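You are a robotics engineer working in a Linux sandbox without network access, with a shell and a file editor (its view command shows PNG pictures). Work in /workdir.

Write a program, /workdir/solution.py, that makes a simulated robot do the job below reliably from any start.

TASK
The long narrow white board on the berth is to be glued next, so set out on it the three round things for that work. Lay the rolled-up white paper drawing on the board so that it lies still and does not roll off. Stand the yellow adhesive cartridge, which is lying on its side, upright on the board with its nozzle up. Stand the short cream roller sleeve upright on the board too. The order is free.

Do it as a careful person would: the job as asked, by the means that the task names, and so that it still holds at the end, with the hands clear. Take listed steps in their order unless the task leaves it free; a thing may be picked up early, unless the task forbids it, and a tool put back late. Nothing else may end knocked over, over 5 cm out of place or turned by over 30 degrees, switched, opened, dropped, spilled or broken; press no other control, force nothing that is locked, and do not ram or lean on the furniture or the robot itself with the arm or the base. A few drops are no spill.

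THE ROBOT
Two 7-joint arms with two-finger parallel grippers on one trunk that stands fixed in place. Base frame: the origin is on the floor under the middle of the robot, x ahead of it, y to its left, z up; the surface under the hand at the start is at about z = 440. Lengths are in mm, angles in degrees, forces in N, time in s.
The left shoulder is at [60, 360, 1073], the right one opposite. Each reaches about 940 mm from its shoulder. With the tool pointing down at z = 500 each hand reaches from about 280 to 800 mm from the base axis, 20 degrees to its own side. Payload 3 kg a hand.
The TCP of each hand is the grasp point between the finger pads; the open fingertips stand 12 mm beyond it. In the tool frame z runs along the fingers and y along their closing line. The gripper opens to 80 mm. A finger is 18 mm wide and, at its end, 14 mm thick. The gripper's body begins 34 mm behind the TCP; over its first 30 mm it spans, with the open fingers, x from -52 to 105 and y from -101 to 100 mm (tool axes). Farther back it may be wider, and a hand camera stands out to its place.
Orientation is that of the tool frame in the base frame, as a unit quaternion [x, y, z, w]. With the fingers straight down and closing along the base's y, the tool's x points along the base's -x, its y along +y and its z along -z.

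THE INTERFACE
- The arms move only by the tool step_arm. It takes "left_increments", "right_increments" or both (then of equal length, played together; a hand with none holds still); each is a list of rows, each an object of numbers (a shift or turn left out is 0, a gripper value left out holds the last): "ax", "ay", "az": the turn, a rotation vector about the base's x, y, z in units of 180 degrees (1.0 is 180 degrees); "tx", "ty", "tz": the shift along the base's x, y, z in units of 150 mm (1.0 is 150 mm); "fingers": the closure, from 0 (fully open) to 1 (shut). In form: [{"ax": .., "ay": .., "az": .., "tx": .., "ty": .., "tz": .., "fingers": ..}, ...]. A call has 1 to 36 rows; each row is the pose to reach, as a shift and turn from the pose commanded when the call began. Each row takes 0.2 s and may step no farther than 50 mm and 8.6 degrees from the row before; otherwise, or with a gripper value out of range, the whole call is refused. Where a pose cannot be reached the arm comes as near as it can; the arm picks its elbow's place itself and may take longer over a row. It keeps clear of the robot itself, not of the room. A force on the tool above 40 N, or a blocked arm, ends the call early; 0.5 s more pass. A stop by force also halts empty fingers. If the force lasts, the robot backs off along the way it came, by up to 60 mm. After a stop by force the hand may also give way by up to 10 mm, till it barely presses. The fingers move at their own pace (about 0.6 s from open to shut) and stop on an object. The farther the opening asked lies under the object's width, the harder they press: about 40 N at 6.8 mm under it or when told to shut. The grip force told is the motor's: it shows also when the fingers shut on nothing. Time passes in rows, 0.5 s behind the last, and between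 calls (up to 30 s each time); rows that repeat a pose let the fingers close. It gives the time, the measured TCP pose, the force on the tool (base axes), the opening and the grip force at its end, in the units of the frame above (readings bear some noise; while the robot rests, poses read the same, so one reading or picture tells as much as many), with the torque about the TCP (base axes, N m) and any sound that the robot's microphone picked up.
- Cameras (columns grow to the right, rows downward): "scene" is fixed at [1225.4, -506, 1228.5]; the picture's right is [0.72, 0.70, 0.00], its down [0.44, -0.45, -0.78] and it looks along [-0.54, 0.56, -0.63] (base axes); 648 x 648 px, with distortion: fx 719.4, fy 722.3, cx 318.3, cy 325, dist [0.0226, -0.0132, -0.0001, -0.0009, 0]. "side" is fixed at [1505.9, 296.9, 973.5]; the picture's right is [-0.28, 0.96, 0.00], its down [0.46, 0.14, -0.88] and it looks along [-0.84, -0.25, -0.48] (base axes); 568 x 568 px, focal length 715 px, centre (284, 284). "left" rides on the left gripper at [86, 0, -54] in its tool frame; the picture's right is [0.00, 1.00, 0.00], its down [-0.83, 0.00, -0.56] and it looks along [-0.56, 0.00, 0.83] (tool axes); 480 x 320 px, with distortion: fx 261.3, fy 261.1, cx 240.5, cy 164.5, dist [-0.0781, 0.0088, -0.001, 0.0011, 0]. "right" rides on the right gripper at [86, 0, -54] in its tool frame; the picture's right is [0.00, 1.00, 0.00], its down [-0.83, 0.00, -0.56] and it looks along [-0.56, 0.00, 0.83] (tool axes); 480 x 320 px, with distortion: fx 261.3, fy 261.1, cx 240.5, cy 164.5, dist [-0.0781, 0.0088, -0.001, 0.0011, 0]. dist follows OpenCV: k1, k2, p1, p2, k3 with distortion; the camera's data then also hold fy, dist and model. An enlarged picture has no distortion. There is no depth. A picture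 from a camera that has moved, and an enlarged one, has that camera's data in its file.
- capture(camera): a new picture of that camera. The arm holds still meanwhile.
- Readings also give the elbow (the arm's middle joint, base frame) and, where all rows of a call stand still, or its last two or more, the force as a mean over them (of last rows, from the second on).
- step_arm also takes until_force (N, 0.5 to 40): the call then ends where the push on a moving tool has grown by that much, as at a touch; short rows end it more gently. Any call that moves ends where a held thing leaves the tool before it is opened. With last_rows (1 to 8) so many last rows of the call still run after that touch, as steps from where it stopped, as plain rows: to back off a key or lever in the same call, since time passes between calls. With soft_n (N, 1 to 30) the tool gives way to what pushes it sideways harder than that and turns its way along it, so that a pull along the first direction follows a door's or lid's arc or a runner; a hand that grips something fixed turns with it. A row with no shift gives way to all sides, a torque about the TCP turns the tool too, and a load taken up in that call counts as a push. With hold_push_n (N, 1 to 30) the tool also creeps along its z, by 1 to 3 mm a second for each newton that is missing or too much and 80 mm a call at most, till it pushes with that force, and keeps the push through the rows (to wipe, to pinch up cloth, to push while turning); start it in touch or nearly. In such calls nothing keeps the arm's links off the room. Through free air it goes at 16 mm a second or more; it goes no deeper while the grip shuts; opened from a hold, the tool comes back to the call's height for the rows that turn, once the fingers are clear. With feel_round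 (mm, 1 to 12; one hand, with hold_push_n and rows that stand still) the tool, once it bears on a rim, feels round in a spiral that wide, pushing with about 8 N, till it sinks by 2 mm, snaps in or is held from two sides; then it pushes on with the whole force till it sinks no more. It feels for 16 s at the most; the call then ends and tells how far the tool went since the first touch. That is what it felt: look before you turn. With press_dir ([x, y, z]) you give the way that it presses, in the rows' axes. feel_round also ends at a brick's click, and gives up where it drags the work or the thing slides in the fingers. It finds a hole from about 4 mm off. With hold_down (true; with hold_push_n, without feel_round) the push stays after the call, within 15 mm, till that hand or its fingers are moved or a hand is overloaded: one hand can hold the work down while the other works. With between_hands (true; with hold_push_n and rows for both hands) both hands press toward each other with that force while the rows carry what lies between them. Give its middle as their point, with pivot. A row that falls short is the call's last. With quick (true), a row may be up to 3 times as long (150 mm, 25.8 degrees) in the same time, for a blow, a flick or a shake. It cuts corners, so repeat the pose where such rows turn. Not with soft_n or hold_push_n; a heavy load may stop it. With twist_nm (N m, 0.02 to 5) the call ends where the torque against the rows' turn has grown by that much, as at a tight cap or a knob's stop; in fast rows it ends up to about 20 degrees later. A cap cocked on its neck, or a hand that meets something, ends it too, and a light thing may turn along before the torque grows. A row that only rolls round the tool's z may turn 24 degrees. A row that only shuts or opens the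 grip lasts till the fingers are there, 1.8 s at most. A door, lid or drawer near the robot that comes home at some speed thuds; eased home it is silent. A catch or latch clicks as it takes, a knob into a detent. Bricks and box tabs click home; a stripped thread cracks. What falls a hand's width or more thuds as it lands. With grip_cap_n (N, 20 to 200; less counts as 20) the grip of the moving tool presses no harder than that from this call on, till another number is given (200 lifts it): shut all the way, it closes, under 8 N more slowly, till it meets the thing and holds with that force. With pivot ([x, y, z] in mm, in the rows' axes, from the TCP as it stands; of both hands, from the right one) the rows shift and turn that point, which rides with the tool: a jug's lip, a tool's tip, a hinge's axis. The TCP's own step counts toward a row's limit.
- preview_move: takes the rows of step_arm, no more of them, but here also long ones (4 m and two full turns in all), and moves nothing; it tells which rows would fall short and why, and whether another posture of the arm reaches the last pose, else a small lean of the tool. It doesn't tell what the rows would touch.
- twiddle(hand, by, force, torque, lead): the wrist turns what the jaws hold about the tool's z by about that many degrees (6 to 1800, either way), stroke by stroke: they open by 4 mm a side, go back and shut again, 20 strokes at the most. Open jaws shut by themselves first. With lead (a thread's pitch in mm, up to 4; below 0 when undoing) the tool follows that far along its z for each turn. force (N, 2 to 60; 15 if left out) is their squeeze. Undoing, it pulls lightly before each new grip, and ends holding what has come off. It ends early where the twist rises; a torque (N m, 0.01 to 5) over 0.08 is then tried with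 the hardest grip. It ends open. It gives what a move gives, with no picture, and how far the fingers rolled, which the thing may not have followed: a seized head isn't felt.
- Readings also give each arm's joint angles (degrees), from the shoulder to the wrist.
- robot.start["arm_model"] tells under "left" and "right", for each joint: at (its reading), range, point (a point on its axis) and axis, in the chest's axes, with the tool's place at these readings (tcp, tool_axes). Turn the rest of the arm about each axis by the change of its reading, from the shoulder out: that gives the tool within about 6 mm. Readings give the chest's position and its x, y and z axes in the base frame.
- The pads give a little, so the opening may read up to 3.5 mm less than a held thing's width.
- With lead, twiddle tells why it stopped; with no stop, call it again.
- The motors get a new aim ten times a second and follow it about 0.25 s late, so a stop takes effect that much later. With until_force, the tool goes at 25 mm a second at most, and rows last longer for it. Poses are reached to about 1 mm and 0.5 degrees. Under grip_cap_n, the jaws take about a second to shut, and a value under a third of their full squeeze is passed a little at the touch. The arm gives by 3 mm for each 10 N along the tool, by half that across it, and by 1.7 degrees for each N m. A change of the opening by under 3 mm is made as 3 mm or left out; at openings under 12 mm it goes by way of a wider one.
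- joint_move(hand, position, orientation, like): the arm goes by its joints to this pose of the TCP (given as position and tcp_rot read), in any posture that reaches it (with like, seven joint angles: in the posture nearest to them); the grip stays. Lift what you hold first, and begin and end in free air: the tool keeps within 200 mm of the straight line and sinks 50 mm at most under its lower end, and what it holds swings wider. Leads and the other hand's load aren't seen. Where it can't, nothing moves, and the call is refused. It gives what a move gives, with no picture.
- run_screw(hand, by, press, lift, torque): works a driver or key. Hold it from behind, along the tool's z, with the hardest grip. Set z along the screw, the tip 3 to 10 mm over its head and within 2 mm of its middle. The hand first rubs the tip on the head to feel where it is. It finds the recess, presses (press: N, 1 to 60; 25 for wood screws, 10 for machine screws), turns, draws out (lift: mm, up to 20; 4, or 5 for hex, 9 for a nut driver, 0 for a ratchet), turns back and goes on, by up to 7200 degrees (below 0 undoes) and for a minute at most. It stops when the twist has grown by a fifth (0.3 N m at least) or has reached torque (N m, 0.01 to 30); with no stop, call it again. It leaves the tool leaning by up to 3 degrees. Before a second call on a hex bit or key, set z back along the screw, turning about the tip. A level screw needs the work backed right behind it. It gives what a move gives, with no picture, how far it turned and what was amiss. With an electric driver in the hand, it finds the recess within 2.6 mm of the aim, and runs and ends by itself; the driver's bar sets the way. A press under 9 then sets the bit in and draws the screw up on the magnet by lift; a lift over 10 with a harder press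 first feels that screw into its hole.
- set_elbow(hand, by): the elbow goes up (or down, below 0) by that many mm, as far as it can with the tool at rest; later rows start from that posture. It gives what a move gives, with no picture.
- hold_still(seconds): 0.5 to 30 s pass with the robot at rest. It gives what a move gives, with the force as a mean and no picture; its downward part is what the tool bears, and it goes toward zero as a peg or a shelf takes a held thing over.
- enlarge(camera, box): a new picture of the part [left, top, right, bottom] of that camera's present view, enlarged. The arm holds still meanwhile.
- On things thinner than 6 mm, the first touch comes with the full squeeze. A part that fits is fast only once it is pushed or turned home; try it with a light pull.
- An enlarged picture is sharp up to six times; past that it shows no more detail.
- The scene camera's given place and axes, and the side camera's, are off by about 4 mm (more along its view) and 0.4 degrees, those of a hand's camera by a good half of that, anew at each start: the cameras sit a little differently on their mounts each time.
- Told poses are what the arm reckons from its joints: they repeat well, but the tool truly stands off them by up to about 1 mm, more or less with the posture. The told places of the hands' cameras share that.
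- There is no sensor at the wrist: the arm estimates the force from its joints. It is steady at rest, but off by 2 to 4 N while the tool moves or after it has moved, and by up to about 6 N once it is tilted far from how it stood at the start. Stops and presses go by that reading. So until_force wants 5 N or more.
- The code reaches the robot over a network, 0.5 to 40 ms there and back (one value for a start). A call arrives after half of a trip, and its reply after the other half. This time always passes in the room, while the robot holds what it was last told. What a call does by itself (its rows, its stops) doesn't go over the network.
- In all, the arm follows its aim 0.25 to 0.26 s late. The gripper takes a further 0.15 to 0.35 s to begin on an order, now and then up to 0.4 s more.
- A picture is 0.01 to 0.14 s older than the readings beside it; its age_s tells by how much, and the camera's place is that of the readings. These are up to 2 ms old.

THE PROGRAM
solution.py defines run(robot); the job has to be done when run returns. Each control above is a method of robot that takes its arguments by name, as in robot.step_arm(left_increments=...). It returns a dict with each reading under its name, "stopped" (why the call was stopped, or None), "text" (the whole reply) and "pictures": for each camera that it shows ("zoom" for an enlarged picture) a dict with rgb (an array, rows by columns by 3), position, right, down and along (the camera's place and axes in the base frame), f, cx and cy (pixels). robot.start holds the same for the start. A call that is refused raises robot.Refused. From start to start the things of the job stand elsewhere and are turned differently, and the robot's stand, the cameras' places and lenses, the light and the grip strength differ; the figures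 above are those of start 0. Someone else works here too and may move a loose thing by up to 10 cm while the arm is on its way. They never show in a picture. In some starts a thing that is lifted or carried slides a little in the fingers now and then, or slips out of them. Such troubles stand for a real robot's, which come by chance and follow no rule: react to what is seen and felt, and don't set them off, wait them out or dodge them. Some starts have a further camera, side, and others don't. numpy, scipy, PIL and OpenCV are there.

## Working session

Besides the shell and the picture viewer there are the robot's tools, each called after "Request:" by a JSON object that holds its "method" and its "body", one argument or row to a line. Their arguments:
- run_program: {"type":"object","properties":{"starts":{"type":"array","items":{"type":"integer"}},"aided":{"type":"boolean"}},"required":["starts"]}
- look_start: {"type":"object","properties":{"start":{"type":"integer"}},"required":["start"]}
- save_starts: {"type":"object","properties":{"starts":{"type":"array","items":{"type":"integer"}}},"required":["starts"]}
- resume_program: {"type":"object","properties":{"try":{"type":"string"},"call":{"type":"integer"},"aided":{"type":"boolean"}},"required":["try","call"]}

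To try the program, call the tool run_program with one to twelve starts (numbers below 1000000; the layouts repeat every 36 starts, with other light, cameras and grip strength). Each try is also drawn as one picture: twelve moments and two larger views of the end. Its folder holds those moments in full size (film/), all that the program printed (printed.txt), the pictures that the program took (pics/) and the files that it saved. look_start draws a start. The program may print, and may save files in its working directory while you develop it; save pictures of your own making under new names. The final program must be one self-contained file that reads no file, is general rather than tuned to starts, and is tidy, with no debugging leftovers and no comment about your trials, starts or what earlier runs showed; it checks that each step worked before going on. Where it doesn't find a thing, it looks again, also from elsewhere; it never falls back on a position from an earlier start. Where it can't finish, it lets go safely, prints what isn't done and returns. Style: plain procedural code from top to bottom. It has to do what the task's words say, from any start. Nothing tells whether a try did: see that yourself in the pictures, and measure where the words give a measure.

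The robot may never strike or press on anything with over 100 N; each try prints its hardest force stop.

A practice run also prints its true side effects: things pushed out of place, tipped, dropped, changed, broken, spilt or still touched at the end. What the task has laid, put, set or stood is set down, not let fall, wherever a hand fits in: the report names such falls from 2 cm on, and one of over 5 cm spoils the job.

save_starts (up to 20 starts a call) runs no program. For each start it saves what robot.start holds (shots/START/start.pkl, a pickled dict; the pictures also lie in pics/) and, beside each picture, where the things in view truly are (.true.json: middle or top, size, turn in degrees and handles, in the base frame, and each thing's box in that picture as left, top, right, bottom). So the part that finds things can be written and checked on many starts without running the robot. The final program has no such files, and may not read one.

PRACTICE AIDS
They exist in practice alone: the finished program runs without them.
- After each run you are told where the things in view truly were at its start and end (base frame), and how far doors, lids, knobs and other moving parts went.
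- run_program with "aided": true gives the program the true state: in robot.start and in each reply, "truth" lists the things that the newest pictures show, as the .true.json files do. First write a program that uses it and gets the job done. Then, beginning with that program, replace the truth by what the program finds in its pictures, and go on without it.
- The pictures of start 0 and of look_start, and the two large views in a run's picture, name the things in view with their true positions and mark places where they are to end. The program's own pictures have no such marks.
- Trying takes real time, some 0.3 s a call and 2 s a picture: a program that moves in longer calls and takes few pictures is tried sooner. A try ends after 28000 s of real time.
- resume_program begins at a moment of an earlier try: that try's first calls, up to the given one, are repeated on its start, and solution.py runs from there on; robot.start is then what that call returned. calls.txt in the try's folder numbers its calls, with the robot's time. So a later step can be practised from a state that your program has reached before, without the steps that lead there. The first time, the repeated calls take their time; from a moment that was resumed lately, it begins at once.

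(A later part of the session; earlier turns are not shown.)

```bash
cd /workdir && cat src/e_act.py
```

```text
# ---------------------------------------------------------------- moving

LOOKOUT = dict(left=np.array([380.0, 300.0, 830.0]), right=np.array([420.0, -120.0, 820.0]))
REST = dict(left=np.array([370.0, 330.0, 1000.0]), right=np.array([420.0, -140.0, 950.0]))


def send(job, hand, places, frames, opening=None, **options):
    """One call of step_arm through these poses; True if nothing stopped it."""
    place, frame = pose_of(job, hand)
    steps = np.hstack([(places - place) / 150, turn_between(frame, frames) / np.pi])
    fingers = {} if opening is None else {'fingers': float(1 - opening / 80)}
    rows = [dict(zip(('tx', 'ty', 'tz', 'ax', 'ay', 'az'), map(float, step)), **fingers) for step in steps]
    try:
        job['reading'] = job['robot'].step_arm(**{hand + '_increments': rows}, **options)
    except job['robot'].Refused:
        return False
    return not job['reading']['stopped']


def follow(job, hand, places, frames, pace=30.0, **options):
    """Go from the present pose through these ones in rows of a given length; True on arrival."""
    place, frame = pose_of(job, hand)
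    places, frames = np.vstack([place, places]), np.concatenate([frame[None], frames])
    turns = turn_between(frames[:-1], frames[1:])
    efforts = np.maximum(np.linalg.norm(np.diff(places, axis=0), axis=1) / pace,
                         np.degrees(np.linalg.norm(turns, axis=1)) / min(pace / 4, 7.0)) + 1e-6
    marks = np.r_[0, np.cumsum(efforts)]
    times = np.linspace(0, marks[-1], int(marks[-1]) + 2)[1:]
    leg = np.clip(np.searchsorted(marks, times) - 1, 0, len(turns) - 1)
    share = ((times - marks[leg]) / efforts[leg])[:, None]
    places, frames = places[leg] + share * (places[leg + 1] - places[leg]), turn(share * turns[leg]) @ frames[leg]
    for part in np.array_split(np.arange(len(times)), len(times) // 25 + 1):
        if not send(job, hand, places[part], frames[part], **options):
            return False
        place, frame = pose_of(job, hand)
        if (np.linalg.norm(place - places[part[-1]]) > 8
                or np.linalg.norm(turn_between(frame, frames[part[-1]])) > np.radians(3)):
            return False
    return True


def move(job, hand, place, frame, pace=20.0, **options):
    return follow(job, hand, place[None], frame[None], pace, **options)


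def shift(job, hand, by, pace=20.0, **options):
    place, frame = pose_of(job, hand)
    return move(job, hand, place + by, frame, pace, **options)


def set_fingers(job, hand, opening, **options):
    place, frame = pose_of(job, hand)
    send(job, hand, np.tile(place, (3, 1)), np.tile(frame, (3, 1, 1)), opening, **options)


def wait(job, seconds):
    job['reading'] = job['robot'].hold_still(seconds=seconds)


def travel(job, goals, **options):
    """Go by the best route to the hover of one of these goals; gives that goal, or None."""
    best = None
    for goal in goals:
        if best is None or goal['cost'] + 0.9 < best[0]:
            places, frames, cost = plan_route(job, goal)
            if cost < 8 and (best is None or goal['cost'] + cost < best[0]):
                best = goal['cost'] + cost, goal, places, frames
    if best is None:
        return None
    _, goal, places, frames = best
    return goal if follow(job, goal['hand'], places[1:], frames[1:], 22.0 if job['held'] else 32.0, **options) else None


def park(job, hand):
    """Take a hand to its rest. The upper arm is about upright there, so its twist can be undone on the spot."""
    goal = dict(hand=hand, place=REST[hand], frame=tool_frame(0, 12), hover=0.0, cost=0.0)
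    if np.linalg.norm(pose_of(job, hand)[0] - REST[hand]) > 20 and travel(job, [goal]):
        reading = job['reading']
        first, second, twist, *others = reading[hand + '_joint angles']
        if abs(twist) > 10:
            with contextlib.suppress(job['robot'].Refused):
                job['reading'] = job['robot'].joint_move(hand=hand, position=reading[hand + '_position'],
                                                         orientation=reading[hand + '_tcp_rot'],
                                                         like=[first + twist, second, 0.0, *others])


# ---------------------------------------------------------------- looking

def take_views(job, *hands, fixed=True):
    """New pictures from these hands' cameras and from the fixed ones."""
    cameras = [camera for camera in job['robot'].start['pictures'] if camera not in HANDS and fixed]
    return [make_view(job, camera, job['robot'].capture(camera=camera)['pictures'][camera])
            for camera in [*hands, *cameras]]


def look_at(job, point):
    """Aim a hand's camera at a point, from over the known part of the berth; gives the new views."""
    anchors = [pose['centre'] for pose in job['things'].values()] + [board_end(job), job['board']['centre']]
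    frames = np.array([tool_frame(yaw, lean) for yaw in range(-90, 91, 30) for lean in range(-15, 46, 15)])
    goals = []
    for hand in HANDS:
        spots = [np.r_[(LOOKOUT[hand] + share * (anchor - LOOKOUT[hand]))[:2], height]
                 for anchor in anchors for share in (0.0, 0.4, 0.8) for height in (760, 820)]
        places, turned = np.repeat(spots, len(frames), axis=0), np.tile(frames, (len(spots), 1, 1))
        sight = point - places - turned @ [86, 0, -54]
        cost = (8 * (1 - dot(unit(sight), turned @ unit(np.array([-0.42, 0, 0.9]))))
                + (np.linalg.norm(sight, axis=1) / 500) ** 2
                + 0.1 * np.linalg.norm(turn_between(tool_frame(0, 10), turned), axis=1))
        near = np.argsort(cost)[:200]
        cost = cost[near] + pose_cost(job, hand, places[near], turned[near], [0.0])
        best = near[np.argmin(cost)]
        goals.append(dict(hand=hand, place=places[best], frame=turned[best], hover=0.0, cost=cost.min()))
    goal = min(goals, key=lambda goal: goal['cost'])
    park(job, HANDS[goal['hand'] == 'right'])
    travel(job, [goal])
    return take_views(job, goal['hand'], fixed=False)


def board_end(job):
    """A point of the board close to its end at the robot."""
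    return job['board']['centre'] - 0.45 * BOARD_LENGTH * job['board']['axis']


def locate(job, name, views):
    """Bring what is known of a thing up to date with new views; gives its pose if they show it.

    It is likeliest where it was. If it should show there but doesn't, it is marked as lost.
    """
    known, found = job['things'].get(name), search(job, views, name)
    if known:
        found.append(refine(job, views, name, known['standing'], known['row']))

    def merit(pose):
        if not known:
            return pose['match']
        stayed = not known['lost'] and not has_moved(known, pose, 20)
        return pose['match'] + 0.1 * stayed - 0.1 * ramp(np.linalg.norm(pose['centre'] - known['centre']), 150, 300)

    best = max(found, key=merit, default=None)
    if best is None or merit(best) < SURE:
        if known and match(views, name, known['centre'][None], known['axis'][None], prior=0.8)[0] < 0.5:
            job['things'][name] = dict(known, lost=True)
        return None
    row = best['row']
    if name == 'sleeve' and known and not best['standing']:      # its ends look alike; the top fell outward
        if dot(best['axis'], best['centre'] - known['centre'] if known['standing'] else known['axis']) < 0:
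            row = end_for_end(row)
    job['things'][name] = refine(job, views, name, best['standing'], row, 3.0)
    return job['things'][name]


def locate_board(job, views):
    """Find the board, or find it anew if it fits these views clearly better elsewhere; True if so."""
    known, least = job.get('board'), 0.45
    if known:
        least = max(least, match(views, 'board', known['centre'][None], known['axis'][None])[0] + 0.08)
    found = [pose for pose in search(job, views, 'board') if pose['match'] > least]
    if found:
        job['board'] = max(found, key=lambda pose: pose['match'])
    return bool(found)


def is_known(job, name):
    return name in job['things'] and not job['things'][name]['lost']


def has_moved(before, after, limit):
    slant = np.linalg.norm(np.cross(before['axis'], after['axis']))
    return max(np.linalg.norm(after['centre'] - before['centre']), slant * SHAPES[after['name']]['half']) > limit


def take_stock(job, views):
    """Fit the board and the things afresh to these views; False if they show no board."""
    earlier = job.pop('board', None)
    if not locate_board(job, views):
        job['board'] = earlier
        return False
    job['things'] = {}
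    for name in SHAPES:
        locate(job, name, views)
    return True


def survey(job):
    """Draw the hands back, find everything roughly, and then look closer; False if there is no board."""
    views = [make_view(job, hand, job['robot'].start['pictures'][hand]) for hand in HANDS]
    for lean in (5, 30, -20):
        for hand in reversed(HANDS):
            move(job, hand, LOOKOUT[hand], tool_frame(0, lean + 15 * (hand == 'right')), 25.0)
        views += take_views(job, *HANDS)
        if take_stock(job, views):
            break
    else:
        return False
    map_room(job, views[2:])
    views = [view for view in views[2:] if view['camera'] in HANDS] + look_at(job, board_end(job))
    if job['things']:
        views += look_at(job, np.mean([pose['centre'] for pose in job['things'].values()], axis=0))
    fixed = take_views(job)
    take_stock(job, views + fixed)
    for view in fixed:
        job['camera shifts'][view['camera']] = camera_shift(job, view)
        view['position'] += job['camera shifts'][view['camera']]
    take_stock(job, views + fixed)
    map_room(job, views + fixed)
    return True


def look_for(job, name):
    """Look for a thing round the place where it was last, further and further off, until it shows."""
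    board, views = job['board'], take_views(job, *HANDS)
    near = job['things'][name]['centre'] if name in job['things'] else (board_end(job) + board['centre']) / 2
    across = np.cross(UP, board['axis'])
    for along, side in ((0, 0), (0, -1), (0, 1), (-1, -0.5), (1, -0.5), (-1, -1.5), (1, -1.5), (1, 1)):
        if locate(job, name, views):
            return True
        views += look_at(job, np.r_[(near + 220 * (along * board['axis'] + side * across))[:2], BERTH_Z])
    return locate(job, name, views) is not None


def is_set_out(job, name):
    pose, shape = job['things'].get(name), SHAPES[name]
    if not is_known(job, name) or pose['standing'] != shape['stands']:
        return False
    ends = pose['centre'] + np.outer([-1, 1], pose['axis']) * shape['half'] * (not shape['stands'])
    along, across = on_board(job['board'], ends)
    return bool(np.abs(along).max() < BOARD_LENGTH / 2 - shape['radius'] * shape['stands']
                and np.abs(across).max() < BOARD_WIDTH / 2 - 0.7 * shape['radius'])


def fit_hold(job, hand):
    """Look how the heavy cartridge lies between the pads, where it can have swung and slid.

    The light things need no look: they right themselves when they are set down.
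    """
    if job['held']['name'] != 'cartridge':
        return
    hold, (place, frame), (view,) = job['held'], pose_of(job, hand), take_views(job, hand, fixed=False)

    def holds(rows):
        swung = turn(rows[:, :1] * [0, 1, 0])
        axes = swung @ hold['axis']
        return swung @ hold['centre'] + rows[:, 1:2] * axes + rows[:, 2:3] * np.cross([0, 1, 0], axes), axes

    def agreement(rows, reach):
        centres, axes = holds(rows)
        return held_match(view, place + (centres + rows[:, 3:] * [0, 1, 0]) @ frame.T, axes @ frame.T, reach)

    row = np.zeros(4)
    for reach, spread in ((5.0, [0.2, 12, 4, 1.5]), (2.5, [0.06, 4, 3, 1.5]), (1.0, [0.03, 2, 1.5, 0.7])):
        row, _ = minimise(lambda rows: np.abs(rows) @ [0.2, 0.002, 0.006, 0.004] - agreement(rows, reach), row, spread)
    if agreement(row[None], 1.0)[0] > 0.65:
        centres, axes = holds(row[None])
        job['held'] = dict(name=hold['name'], centre=centres[0], axis=axes[0])


# ---------------------------------------------------------------- picking up and setting down

def still_holds(job, hand):
    least, most = HELD_WIDTH[job['held']['name']]
    if job['reading'][hand + '_grip_force'] < 3:
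        wait(job, 0.8)
    return least < opening_of(job, hand) < most and job['reading'][hand + '_grip_force'] >= 3


def held_pose(job, hand):
    place, frame = pose_of(job, hand)
    return place + frame @ job['held']['centre'], frame @ job['held']['axis']


def let_go(job, hand, lost):
    """Note where the thing is left, open by a little so that it settles, open further and draw the hand back."""
    name, (centre, axis) = job['held']['name'], held_pose(job, hand)
    row = np.r_[centre[:2], np.arctan2(axis[1], axis[0]), 0.0]
    job['things'][name] = dict(resting_pose(job, name, SHAPES[name]['stands'] and axis[2] > 0.9, row), lost=lost)
    job['held'] = None
    if not lost:
        set_fingers(job, hand, 2 * SHAPES[name]['radius'] + 5)
    set_fingers(job, hand, max(open_for(name), min(opening_of(job, hand) + 6, 80)))
    shift(job, hand, -RETREAT * pose_of(job, hand)[1][:, 2], 12.0)


def close_in(job, goals):
    """Bring the open hand up to a thing, looking at it twice on the way; gives the goal as corrected, or None."""
    hand, name = goals[0]['hand'], goals[0]['hold']['name']
    park(job, HANDS[hand == 'right'])
    goal = travel(job, [goal for goal in goals if goal['hand'] == hand], opening=open_for(name))
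    if goal is None:
        job['failed grasps'].append((goals[0]['place'], goals[0]['frame']))
        return None
    hold, place, frame = goal['hold'], goal['place'], goal['frame']
    for back, limit in ((130, 22), (60, 12)):
        expected = job['things'][name]
        if back < 130:
            move(job, hand, place - back * frame[:, 2], frame, 12.0)
        pose = locate(job, name, take_views(job, hand, fixed=False)) or job['things'][name]
        if pose['lost'] or pose['standing'] != expected['standing'] or has_moved(expected, pose, limit):
            job['failed grasps'] += [(place, frame)] * pose['lost']
            shift(job, hand, (back - 130) * frame[:, 2])
            return None
        hold = dict(hold, axis=hold['axis'] * np.sign(dot(pose['axis'], frame @ hold['axis'])))
        place, frame = aligned(hold, pose['centre'], pose['axis'], frame)
    return dict(goal, hold=hold, place=place, frame=frame)


def pick_up(job, grasps):
    """Take a thing by one of these grasps; gives the hand that holds it, or None."""
    grasp = close_in(job, grasps)
    if grasp is None:
        return None
    hand, place, frame, name = grasp['hand'], grasp['place'], grasp['frame'], grasp['hold']['name']
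    if not follow(job, hand, place - np.outer([50, 0], frame[:, 2]), np.array([frame, frame]), 5.0, until_force=7):
        move(job, hand, place, frame, 5.0, until_force=5)
    if np.linalg.norm(pose_of(job, hand)[0] - place) < 6:
        set_fingers(job, hand, 0.0, grip_cap_n=SQUEEZE[name])
        job['held'] = grasp['hold']
        if still_holds(job, hand):
            del job['things'][name]
            return hand
        job['held'] = None
        set_fingers(job, hand, max(open_for(name), min(opening_of(job, hand) + 6, 80)))
    job['failed grasps'].append((place, frame))
    move(job, hand, place - 110 * frame[:, 2], frame, 12.0)
    return None


def nudge(job, name):
    """Roll a lying thing out of a tight place: stroke over its top till the fingertips drop behind it, then push."""
    pose, radius = job['things'][name], SHAPES[name]['radius']
    across = unit(np.cross(UP, pose['axis']))
    beside = pose['centre'] + np.outer([-1, 1], across)[:, None] * np.array([[30], [60], [90]])
    room = np.minimum.reduce([grid_gap(job['clutter grid'], beside), ground_gap(job['board'], beside + 12 * UP)]
                             + [thing_gap(other, beside) for other in job['things'].values() if other is not pose])
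    way = across * np.sign(room[1].sum() - room[0].sum() + 1e-6)
    lean = turn(np.radians(20) * np.cross(UP, way))
    place, goals = pose['centre'] + lean @ ((radius + 12) * UP - 6 * way), []
    for hand in HANDS:
        for frame in lean @ axis_frames(-UP, np.array([pose['axis'], -pose['axis']])):
            shifts = [-130 * frame[:, 2], 70 * way - radius * UP, -radius * UP]
            goals.append(dict(hand=hand, place=place, frame=frame, hover=shifts[0],
                              cost=pose_cost(job, hand, place[None], frame[None], shifts, name)[0],
                              hold=dict(name=name, centre=(pose['centre'] - place) @ frame, axis=pose['axis'] @ frame)))
    goals = sorted((goal for goal in goals if goal['cost'] < 8), key=lambda goal: goal['cost'])
    goal = goals and close_in(job, goals)
    if not goal:
        return
    hand, place, frame = goal['hand'], goal['place'], goal['frame']
    for _ in range(4):
        move(job, hand, place + 10 * UP, frame, 5.0, until_force=7)
        move(job, hand, place - radius * UP, frame, 2.5, until_force=5)
        behind = pose_of(job, hand)[0][2] < place[2] - 8
        if behind:
            shift(job, hand, 70 * way, 3.0, until_force=20)
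        else:
            shift(job, hand, 2.5 * frame[:, 2], 2.5)
            shift(job, hand, 14 * (way + lean @ way), 3.0)
        shift(job, hand, (60 if behind else 14) * UP, 8.0)
        if behind:
            break
    shift(job, hand, -RETREAT * frame[:, 2])


def shed_cord(job, hand, caught, way):
    """Strip a caught cord off the roll: point that end down at the plug and draw the roll away till the cord is taut.

    The way is low and veers outward, so that the cord drops about where it lay. False if it can't be gone to its end.
    """
    (place, frame), (centre, axis) = pose_of(job, hand), held_pose(job, hand)
    axis = axis * np.sign(dot(caught - place, axis) + 1e-6)
    beyond, toward = SHAPES['roll']['half'] - dot(caught - centre, axis), unit(axis * [1, 1, 0])
    yaw = np.arctan2(np.cross(way, toward)[2], -dot(way, toward))
    shares, drawn = np.minimum(np.arange(1, 15)[:, None] / 8, 1), np.maximum(np.arange(-7, 7)[:, None] / 6, 0)
    ways = []
    for miss, tilt, veer, climb in itertools.product(np.minimum([0.15, 0.5, 0.9], abs(yaw)), (0.5, 0.75),
                                                     (0.0, 0.15, 0.3), (0.1, 0.3, 0.6, 0.9)):
        tipping = np.minimum(2 * shares, 1) * (tilt + np.arcsin(axis[2])) * np.cross(UP, toward)
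        turns = turn(shares * (yaw - np.sign(yaw) * miss) * UP) @ turn(tipping)
        drawing = np.cos(climb) * unit(way + veer * job['board']['axis']) + np.sin(climb) * UP
        path = caught + np.minimum(3 * shares, 1) * (beyond * np.sin(tilt) + 20) * UP + drawn * (beyond + 190) * drawing
        places, frames = path + turns @ (place - caught), turns @ frame
        balls, radii = thing_balls('roll', path + turns @ (centre - caught), turns @ axis)
        cost = (pose_cost(job, hand, places, frames, [0.0], 'roll') + crowding(job, hand, balls, radii)
                + 3 * lack((ground_gap(job['board'], balls) - radii).min(axis=1), 20) * (drawn[:, 0] > 0))
        ways.append((cost.mean() + 0.5 * cost[3:].max() + miss + 0.3 * tilt + climb - veer, places, frames))
    costs, places, frames = (np.array(part) for part in zip(*ways))
    costs += track(job['arms'][hand], joints_of(job, hand), places, frames)[1]
    best, job['cord moved'] = np.argmin(costs), True
    if costs[best] < np.inf and follow(job, hand, places[best], frames[best], 14.0):
        wait(job, 1.0)
        return True
    if still_holds(job, hand):
        job['failed grasps'].append((place, frame))
        move(job, hand, place, frame, 5.0, until_force=7)
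    return False


def push_cord_back(job):
    """Push the freed cord out to the bend that it had before, with the shut fingertips just over the berth."""
    lying, sweep = job['cord'][job['cord'][:, 2] < BERTH_Z + 6], 170 * job['board']['axis']
    place = np.r_[(lying[np.argmax(lying @ sweep)] - sweep)[:2], BERTH_Z + 14.5]
    frames = np.array([tool_frame(yaw, 0) for yaw in range(-90, 91, 45)])
    roomy = {**job, 'cord grid': job['cord grid'] + 25}                         # here the cord is meant to be touched
    goals = [dict(hand=hand, place=place, frame=frame, hover=50 * UP, cost=cost) for hand in HANDS
             for frame, cost in zip(frames, pose_cost(roomy, hand, np.tile(place, (5, 1)), frames, [sweep / 2, 0.0]))]
    goal = travel(job, sorted((goal for goal in goals if goal['cost'] < 8), key=lambda goal: goal['cost']), opening=0.0)
    if goal:
        hand = goal['hand']
        if move(job, hand, place, goal['frame'], 3.0, until_force=5):
            shift(job, hand, sweep, 5.0, until_force=12)
        shift(job, hand, 60 * UP - 0.3 * sweep, 8.0, opening=80.0)
        park(job, hand)


def touch_down(job, hand, place, frame):
    """Lower the held thing until it bears, at about the given pose; True if it does."""
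    for _ in range(9):
        before = pose_of(job, hand)[0][2]
        if move(job, hand, place - 14 * UP, frame, 2.5, until_force=5) or not still_holds(job, hand):
            return False
        height = pose_of(job, hand)[0][2]
        if height < place[2] + 2 or before - height < 1.5:
            break
    return True


def put_down(job, hand):
    """Carry the held thing to the board and lower it there by touch; True once it rests as it should."""
    goal, doubt = None, HOLD_DOUBT[job['held']['name']]
    for _ in range(7):
        if not still_holds(job, hand):
            return False
        fit_hold(job, hand)
        if goal:
            place, frame = aligned(job['held'], goal['centre'], goal['axis'], goal['frame'])
            change = max(np.linalg.norm(place - goal['place']), 90 * np.linalg.norm(turn_between(frame, goal['frame'])))
        if not goal or change > 18 or locate_board(job, take_views(job)):
            goals = choose_placings(job, hand)
            if not goals:
                return False
            goal = travel(job, goals)
            continue
        way_in, frames = place + np.outer([LIFT, doubt + 2], UP), np.array([frame, frame])
        if follow(job, hand, way_in, frames, 8.0) and touch_down(job, hand, place, frame):
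            fit_hold(job, hand)
            centre, axis = held_pose(job, hand)
            if dot(axis, goal['axis']) > np.cos(np.radians(5)) and centre[2] < goal['centre'][2] + doubt:
                return True
        if still_holds(job, hand):
            follow(job, hand, way_in[::-1], frames, 8.0)
    return False


def set_out(job, name, attempt):
    """One attempt at a thing; afterwards the hand is empty and the things have been looked at."""
    for hand in HANDS:
        if abs(joints_of(job, hand)[4]) > np.radians(35):                    # a twisted forearm unwinds at its rest
            park(job, hand)
    pose, grasps = job['things'][name], choose_grasps(job, name)
    if name == 'sleeve' and not pose['standing'] and not grasps:             # it stands as well on its other end
        job['things'][name] = resting_pose(job, name, False, end_for_end(pose['row']))
        grasps = choose_grasps(job, name)
    if not pose['standing'] and (not grasps or grasps[0]['hemmed_in'] and attempt % 3):
        nudge(job, name)
        return check_things(job)
    hand = grasps and pick_up(job, grasps)
    if not hand:
        return check_things(job)
    crossing = name == 'roll' and job['caught'] and attempt < 6 and cord_crossing(job, *held_pose(job, hand))
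    if not crossing:
        shift(job, hand, LIFT * UP, 8.0)
    elif not shed_cord(job, hand, *crossing):
        let_go(job, hand, lost=True)
        park(job, hand)
        return check_things(job)
    rests = put_down(job, hand)
    if not rests and still_holds(job, hand):
        rests = not shift(job, hand, -250 * UP, 5.0, until_force=7) and still_holds(job, hand)
    let_go(job, hand, lost=not rests)
    return check_things(job)


def check_things(job):
    """Let things come to rest, then see where the board and each of them is."""
    wait(job, 1.5)
    views = take_views(job, *HANDS)
    locate_board(job, views)
    for name in SHAPES:
        locate(job, name, views)


def run(robot):
    job = {'robot': robot, 'reading': robot.start, 'arms': {hand: read_arm(robot.start, hand) for hand in HANDS},
           'held': None, 'things': {}, 'prospects': {}, 'failed grasps': [], 'camera shifts': {}}
    if not survey(job):
        print('Not done: the board was not found, so nothing is set out.')
        return
    for name in job['things']:
        weigh_up(job, name)
    order = sorted(SHAPES, key=lambda name: name == 'roll' and job['caught'])       # a freed cord sweeps the berth
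    attempts, checked = dict.fromkeys(SHAPES, 0), False
    while True:
        waiting = [name for name in order if not is_set_out(job, name) and attempts[name] < 12]
        if waiting:
            name, checked = min(waiting, key=lambda name: attempts[name] // 4), False
            attempts[name] += 1
            if not (is_known(job, name) or look_for(job, name)):
                attempts[name] += 4
            elif not is_set_out(job, name):
                set_out(job, name, attempts[name])
        elif checked:
            break
        else:
            for hand in HANDS:
                park(job, hand)
            if job.pop('cord moved', False):
                push_cord_back(job)
            check_things(job)
            checked = True
    missing = [name for name in SHAPES if not is_set_out(job, name)]
    print('Not done: ' + ', '.join(missing) + ' not set out on the board.' if missing else 'All three are set out.')
```

```bash
cd /workdir && cat src/d_plan.py
```

```text
# ---------------------------------------------------------------- planning
# A hold is where a thing's centre and axis lie in the tool frame.

SPOTS = np.arange(-386.0, 387.0, 10.0)           # places along the board
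LANES = dict(roll=23.0, sleeve=-27.0, cartridge=12.0)      # staggered across it, toward the side they come from
RETREAT = 70.0                                   # how far the open hand draws back
LIFT = 40.0                                      # height at which carrying begins and ends


def strain(arm, joints, error):
    """A cost for joints near their ends, a swivelled elbow, a wrist turned over, and falling short."""
    margin = np.minimum(joints - arm['range'][:, 0], arm['range'][:, 1] - joints).min(axis=-1)
    turned_over = ramp(joints[:, 5], 0.15, -0.05) * ramp(np.abs(joints[:, 4]), 0.7, 1.8)
    return (1.5 * lack(margin, np.radians(10)) + 0.5 * joints[:, 2] ** 2 + 2.5 * turned_over
            + np.minimum(error / 3, 5) ** 2)


def track(arm, joints, places, frames):
    """The joint angles with which the arm follows ways (ways by steps), and the worst strain on each way."""
    moved, tracked, strained = np.tile(joints, (len(places), 1)), [], 0.0
    for step in range(places.shape[1]):
        for _ in range(3):
            moved, error = joint_step(arm, moved, places[:, step], frames[:, step])
            moved = np.clip(moved, *arm['range'].T)
        tracked.append(moved)
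        strained = np.maximum(strained, strain(arm, moved, error / 3))
    return np.stack(tracked, axis=1), strained


def settle(arm, joints, places, frames):
    _, tool, _, axes = forward(arm, joints)
    joints[:, 6] += dot(turn_between(tool, frames), axes[:, 6])
    for _ in range(14):
        joints, error = joint_step(arm, joints, places, frames)
        joints[:, :6] = np.clip(joints[:, :6], *arm['range'][:6].T)
    middle = arm['range'][6].mean()
    joints[:, 6] = middle + (joints[:, 6] - middle + np.pi) % (2 * np.pi) - np.pi
    return joints, strain(arm, joints, error)


def reach(arm, joints, places, frames):
    """Joint angles for poses and their strain, found from the given angles or else with the wrist aimed first."""
    found, cost = settle(arm, joints + np.zeros((len(places), 7)), places, frames)
    stuck = np.nonzero(cost > 0.2)[0]
    if len(stuck):
        aimed, aims = (joints + np.zeros((len(places), 7)))[stuck], frames[stuck, :, 2]
        forearm, hinge = np.swapaxes(forward(arm, aimed)[3][:, 4:6], 0, 1)
        wanted = np.cross(forearm, aims)
        aimed[:, 4] += np.arctan2(dot(np.cross(hinge, wanted), forearm), dot(hinge, wanted))
        aimed[:, 4] = (aimed[:, 4] + np.pi) % (2 * np.pi) - np.pi
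        aimed[:, 5] = np.arccos(np.clip(dot(forearm, aims), -1, 1))
        aimed, other = settle(arm, aimed, places[stuck], frames[stuck])
        better = other + 0.1 < cost[stuck]
        found[stuck[better]], cost[stuck[better]] = aimed[better], other[better] + 0.1
    return found, cost


def arm_cost(job, hand, joints):
    centres, radii = arm_balls(job['arms'][hand], joints)
    return crowding(job, hand, centres, radii) + 4 * lack((ground_gap(job['board'], centres) - radii).min(axis=-1), 30)


def pose_cost(job, hand, places, frames, shifts, name=None):
    """Cost of tool poses at a thing, together with the poses at these shifts from them."""
    balls = np.vstack([PALM_BALLS, finger_balls(open_for(name))])
    leeway = np.where(np.arange(len(balls)) < len(PALM_BALLS), 0.0, 9.0) - balls[:, 3]
    cost, joints = np.zeros(len(places)), np.tile(joints_of(job, hand), (len(places), 1))
    for shift in shifts:
        live = cost < 6
        centres = place_balls(balls, (places + shift)[live], frames[live])
        cost[live] = np.maximum(cost[live], crowding(job, hand, centres, balls[:, 3], name)
                                + 30 * lack((ground_gap(job['board'], centres) + leeway).min(axis=-1), 12))
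    cost[cost >= 6] = np.inf
    for shift in shifts[::max(len(shifts) - 1, 1)]:
        live = cost < 8
        if live.any():
            joints[live], strained = reach(job['arms'][hand], joints[live], (places + shift)[live], frames[live])
            cost[live] += 0.7 * (strained + arm_cost(job, hand, joints[live]))
    return cost


def open_for(name):
    return 80.0 if name is None else 2 * SHAPES[name]['radius'] + 22


def thing_balls(name, centres, axes):
    radius, half = SHAPES[name]['radius'], SHAPES[name]['half']
    stations = np.linspace(0.7 * radius - half, half - 0.7 * radius, int(1.6 * half / radius) + 1)
    return centres[..., None, :] + stations[:, None] * axes[..., None, :], np.full(len(stations), radius + 1)


def possible_holds(name):
    """Centres, axes and costs of the holds that leave the palm clear of the thing."""
    offsets = dict(roll=np.arange(-80, 81, 20), sleeve=[-30, 0, 30], cartridge=[-5, 5, 15, 25])[name]
    angle, offset = (part.ravel() for part in np.meshgrid(np.radians(np.arange(0, 360, 10)), offsets))
    axes = np.stack([np.sin(angle), 0 * angle, np.cos(angle)], axis=1)
    centres = 2 * UP - offset[:, None] * axes
    gaps = thing_gap(dict(name=name, centre=centres[:, None], axis=axes[:, None]), PALM_BALLS[:, :3]) - PALM_BALLS[:, 3]
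    cost = dict(roll=0.7 * (offset / 100) ** 2 + 2 * axes[:, 2] ** 2,
                sleeve=0.5 * (1 + np.sign(offset) * axes[:, 2]) + 0.3 * axes[:, 0] ** 2,
                cartridge=(offset / 35) ** 2 + 4 * axes[:, 2] ** 2 + 0.4 * (axes[:, 0] < 0))[name]
    good = (gaps.min(axis=1) > 7) & (cost < 1.2)
    return centres[good], axes[good], cost[good]


def axis_frames(axes, sideways):
    sideways = unit(sideways - dot(sideways, axes)[..., None] * axes)
    axes = axes + 0 * sideways
    return np.stack([np.cross(sideways, axes), sideways, axes], axis=-1)


def tool_frames(hold_axes, axis, standing):
    """For each hold, the sensible tool frames all round a thing's axis: hold numbers and frames."""
    first = np.array([1.0, 0.0, 0.0]) if standing else unit(np.cross(UP, axis))
    spins = np.radians(np.arange(0, 360, 10))[:, None]
    around = axis_frames(axis, np.cos(spins) * first + np.sin(spins) * np.cross(axis, first))
    frames = around @ np.swapaxes(axis_frames(hold_axes, np.array([0.0, 1.0, 0.0])), 1, 2)[:, None]
    sensible = (frames[..., 2, 2] < (0.35 if standing else -0.6)) & (np.abs(frames[..., 2, 1]) < 0.4)
    return np.nonzero(sensible)[0], frames[sensible]


def pickings(job, hand, name, holds):
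    """The ways to take a thing where it is: hold numbers, places, frames and costs."""
    pose = job['things'][name]
    index, frames = tool_frames(holds[1], pose['axis'], pose['standing'])
    places = pose['centre'] - np.einsum('nij,nj->ni', frames, holds[0][index])
    back = -frames[:, :, 2]
    cost = pose_cost(job, hand, places, frames, [130 * back, LIFT * UP, 60 * back, 0.0], name)
    return index, places, frames, cost + holds[2][index] + 0.4 * (1 - back[:, 2]) + frames[:, 2, 1] ** 2


def goal_centres(job, name, spots):
    shape = SHAPES[name]
    height = shape['half'] if shape['stands'] else shape['radius']
    lane = job['side'] * LANES[name] * np.cross(UP, job['board']['axis'])
    return job['board']['centre'] + np.multiply.outer(spots, job['board']['axis']) + lane + height * UP


def placings(job, hand, name, holds):
    """The ways to set a held thing on the board: hold and spot numbers, axes, places, frames and costs.

    Nothing goes under the cord, and what can topple stays well short of it.
    """
    shape, along, goals = SHAPES[name], job['board']['axis'], goal_centres(job, name, SPOTS)
    to_cord = np.minimum.accumulate(grid_gap(job['cord grid'], goals * [1, 1, 0] + (BOARD_Z + 80) * UP))
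    lies = [UP] if shape['stands'] else [along, -along]
    spot_cost = np.max([crowding(job, hand, *thing_balls(name, goals + rise * UP, lies[0]), name)
                        for rise in range(0, 151, 25)], axis=0)
    spot_cost += 5 * lack(to_cord, 200) if shape['stands'] else 0.6 * (to_cord < 45)
    near = np.nonzero((np.linalg.norm(goals - job['arms'][hand]['point'][1], axis=1) < 1000) & (spot_cost < 4)
                      & (np.abs(SPOTS) + footprint(name) < BOARD_LENGTH / 2 - 8))[0]
    ways = []
    for axis in lies:
        index, frames = tool_frames(holds[1], axis, shape['stands'])
        spot, which = (part.ravel() for part in np.meshgrid(near, np.arange(len(index))))
        ways.append((index[which], spot, np.tile(axis, (len(spot), 1)), frames[which]))
    index, spot, axes, frames = (np.concatenate(part) for part in zip(*ways))
    places = goals[spot] - np.einsum('nij,nj->ni', frames, holds[0][index])
    cost = pose_cost(job, hand, places, frames, [-RETREAT * frames[:, :, 2], LIFT * UP, 0.0], name)
    return index, spot, axes, places, frames, cost + spot_cost[spot] + 2 * frames[:, 2, 1] ** 2


def footprint(name):
    return SHAPES[name]['radius' if SHAPES[name]['stands'] else 'half']


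def spacing_costs(job, name):
    """For each spot of a thing: the least cost of fitting the other two on the board as well."""
    total, grids = 0.0, {}
    for axis, other in enumerate(SHAPES):
        form = [-1 if i == axis else 1 for i in range(3)]
        if other != name and is_set_out(job, other):
            spots, cost = np.array([on_board(job['board'], job['things'][other]['centre'])[0]]), np.zeros(1)
        else:
            spots, cost = SPOTS, np.minimum(job['prospects'].get(other, 0 * SPOTS), 20) * (other != name)
            cost = cost + lack(BOARD_LENGTH / 2 - np.abs(SPOTS) - footprint(other), 25)
        total, grids[other] = total + cost.reshape(form), spots.reshape(form)
    for one, other, least, wanted in (('roll', 'sleeve', 60, 115), ('roll', 'cartridge', 128, 168),
                                      ('sleeve', 'cartridge', 25, 72)):        # distances of their middles along it
        total = total + 8 * np.minimum(lack(np.abs(grids[one] - grids[other]) - least, wanted - least), 3)
    return total.min(axis=tuple(axis for axis, other in enumerate(SHAPES) if other != name))


def weigh_up(job, name):
    """For each hand: its pickings, and the cost of each hold at each spot. It also notes the thing's prospects."""
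    holds, choices, prospect = possible_holds(name), {}, np.full(len(SPOTS), np.inf)
    for hand in HANDS:
        index, places, frames, cost = pickings(job, hand, name, holds)
        for place, frame in job['failed grasps']:
            cost += 2 * ((np.linalg.norm(places - place, axis=1) < 25) & (dot(frames[:, :, 0], frame[:, 0]) > 0.8))
        easiest = np.argsort(cost)
        easiest = easiest[np.sort(np.unique(index[easiest], return_index=True)[1])][:30]
        easiest = easiest[cost[easiest] < min(cost.min(), prospect.min(), 6) + 2]
        table = np.full((len(holds[0]), len(SPOTS)), np.inf)
        if len(easiest):
            which, spot, *_, turned, effort = placings(job, hand, name, [part[index[easiest]] for part in holds])
            if len(which):
                effort += 0.15 * np.linalg.norm(turn_between(frames[easiest][which], turned), axis=1)
                np.minimum.at(table, (index[easiest][which], spot), effort)
            prospect = np.minimum(prospect, (cost[easiest, None] + table[index[easiest]]).min(axis=0))
        choices[hand] = index, places, frames, cost, table
    job['prospects'][name] = prospect
    return holds, choices


def unlike_best(job, hand, frames, cost):
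    """Numbers and costs of up to three good poses that differ in turn; less turning from now is better."""
    chosen = []
    if len(cost):
        cost = cost + 0.08 * np.linalg.norm(turn_between(pose_of(job, hand)[1], frames), axis=1)
    while len(chosen) < 3 and cost.min(initial=np.inf) < 10:
        best = np.argmin(cost)
        chosen.append((best, cost[best]))
        cost[np.linalg.norm(turn_between(frames[best], frames), axis=1) < 0.5] = np.inf
    return chosen


def choose_grasps(job, name):
    """A few goals, the best first, for taking a thing so that it can also be set out."""
    holds, choices = weigh_up(job, name)
    spacing, goals = spacing_costs(job, name), []
    for hand, (index, places, frames, cost, table) in choices.items():
        later = (table + spacing - spacing.min()).min(axis=1)
        goals += [dict(hand=hand, place=places[i], frame=frames[i], hover=-130 * frames[i, :, 2], cost=total,
                       hold=dict(name=name, centre=holds[0][index[i]], axis=holds[1][index[i]]),
                       hemmed_in=cost[i] > 3.5)
                  for i, total in unlike_best(job, hand, frames, cost + later[index])]
    return sorted(goals, key=lambda goal: goal['cost'])


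def choose_placings(job, hand):
    """A few goals, the best first, for setting out what the hand holds."""
    hold, name = job['held'], job['held']['name']
    _, spot, axes, places, frames, cost = placings(job, hand, name, (hold['centre'][None], hold['axis'][None]))
    spacing = spacing_costs(job, name)
    return [dict(hand=hand, place=places[i], frame=frames[i], hover=LIFT * UP, cost=total,
                 axis=axes[i], centre=goal_centres(job, name, SPOTS[spot[i]]))
            for i, total in unlike_best(job, hand, frames, cost + (spacing - spacing.min())[spot])]


def aligned(hold, centre, axis, frame):
    """The tool pose nearest to a frame at which a hold lies at this centre and along this axis."""
    frame = Rotation.align_vectors([axis], [frame @ hold['axis']])[0].as_matrix() @ frame
    return centre - frame @ hold['centre'], frame


def plan_route(job, goal):
    """Places, frames and cost of a way in three legs to a goal's hover, from where the arm can reach the goal."""
    hand, hold, place, frame = goal['hand'], job['held'], goal['place'] + goal['hover'], goal['frame']
    arm, joints, (start_place, start_frame) = job['arms'][hand], joints_of(job, hand), pose_of(job, hand)
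    end_joints = reach(arm, joints, place[None], frame[None])[0][0]
    balls = np.vstack([PALM_BALLS, finger_balls(opening_of(job, hand))])
    if hold:
        middles, radii = thing_balls(hold['name'], hold['centre'], hold['axis'])
        balls = np.vstack([balls, np.c_[middles, radii + 0.08 * np.linalg.norm(middles, axis=1)]])      # it may droop
    shares = np.linspace(0, 1, 90)[:, None]
    swing = forward(arm, joints + shares * (end_joints - joints))[1]
    swing = turn(shares * turn_between(swing[-1], frame) + (1 - shares) * turn_between(swing[0], start_frame)) @ swing
    span = np.linalg.norm(place - start_place) + 100 * np.abs(end_joints - joints).max()
    steps = int(np.clip(span / 80, 3, 8))
    weights = np.array([np.interp(np.arange(4 * steps + 1) / steps, [0, 1, 3, 4], one) for one in np.eye(4)]).T

    def course(rows):
        """A row holds the two corners, as shifts from the straight line, and the share of the turn made at each."""
        corners = np.tile(np.c_[start_place + np.outer([0, 0.25, 0.75, 1], place - start_place), [0, 0.25, 0.75, 1]],
                          (len(rows), 1, 1))
        corners[:, 1:3] += rows.reshape(-1, 2, 4)
        points = weights @ corners
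        return points[..., :3], swing[np.round(np.clip(points[..., 3], 0, 1) * (len(swing) - 1)).astype(int)]

    def cost(rows):
        places, frames = course(rows)
        onward = places[:, [-1, -1]] - np.outer([0.5, 1.0], goal['hover'] + np.zeros(3))
        tracked, strained = track(arm, joints, np.hstack([places, onward]), np.hstack([frames, frames[:, [-1, -1]]]))
        centres = place_balls(balls, places, frames)
        low = (ground_gap(job['board'], centres) - balls[:, 3]).min(axis=-1)
        tight = (crowding(job, hand, centres, balls[:, 3]) + 4 * lack(low, 32)
                 + arm_cost(job, hand, tracked[:, :-2].reshape(-1, 7)).reshape(len(rows), -1))
        tight = np.maximum(tight - tight[:, [0, -1]] @ weights[:, [0, -1]].T ** 2, 0)      # the ends are as they are
        length = np.linalg.norm(np.diff(places, axis=1), axis=2).sum(axis=1)
        height = low.mean(axis=1) / 400 if hold else 0.1 * lack(low, 150).mean(axis=1)
        return (tight.max(axis=1) + 2 * tight.mean(axis=1) + 0.4 * strained + length / 1500 + height
                + 0.1 * np.abs(rows[:, 3::4]).sum(axis=1))

    size = min(0.3 * span + 15, 130)
    row, value = minimise(cost, [0, 0, 0.3 * size, 0] * 2, [size, size, size, 0.2] * 2, rounds=9, count=112)
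    places, frames = course(row[None])
    return places[0], frames[0], value
```

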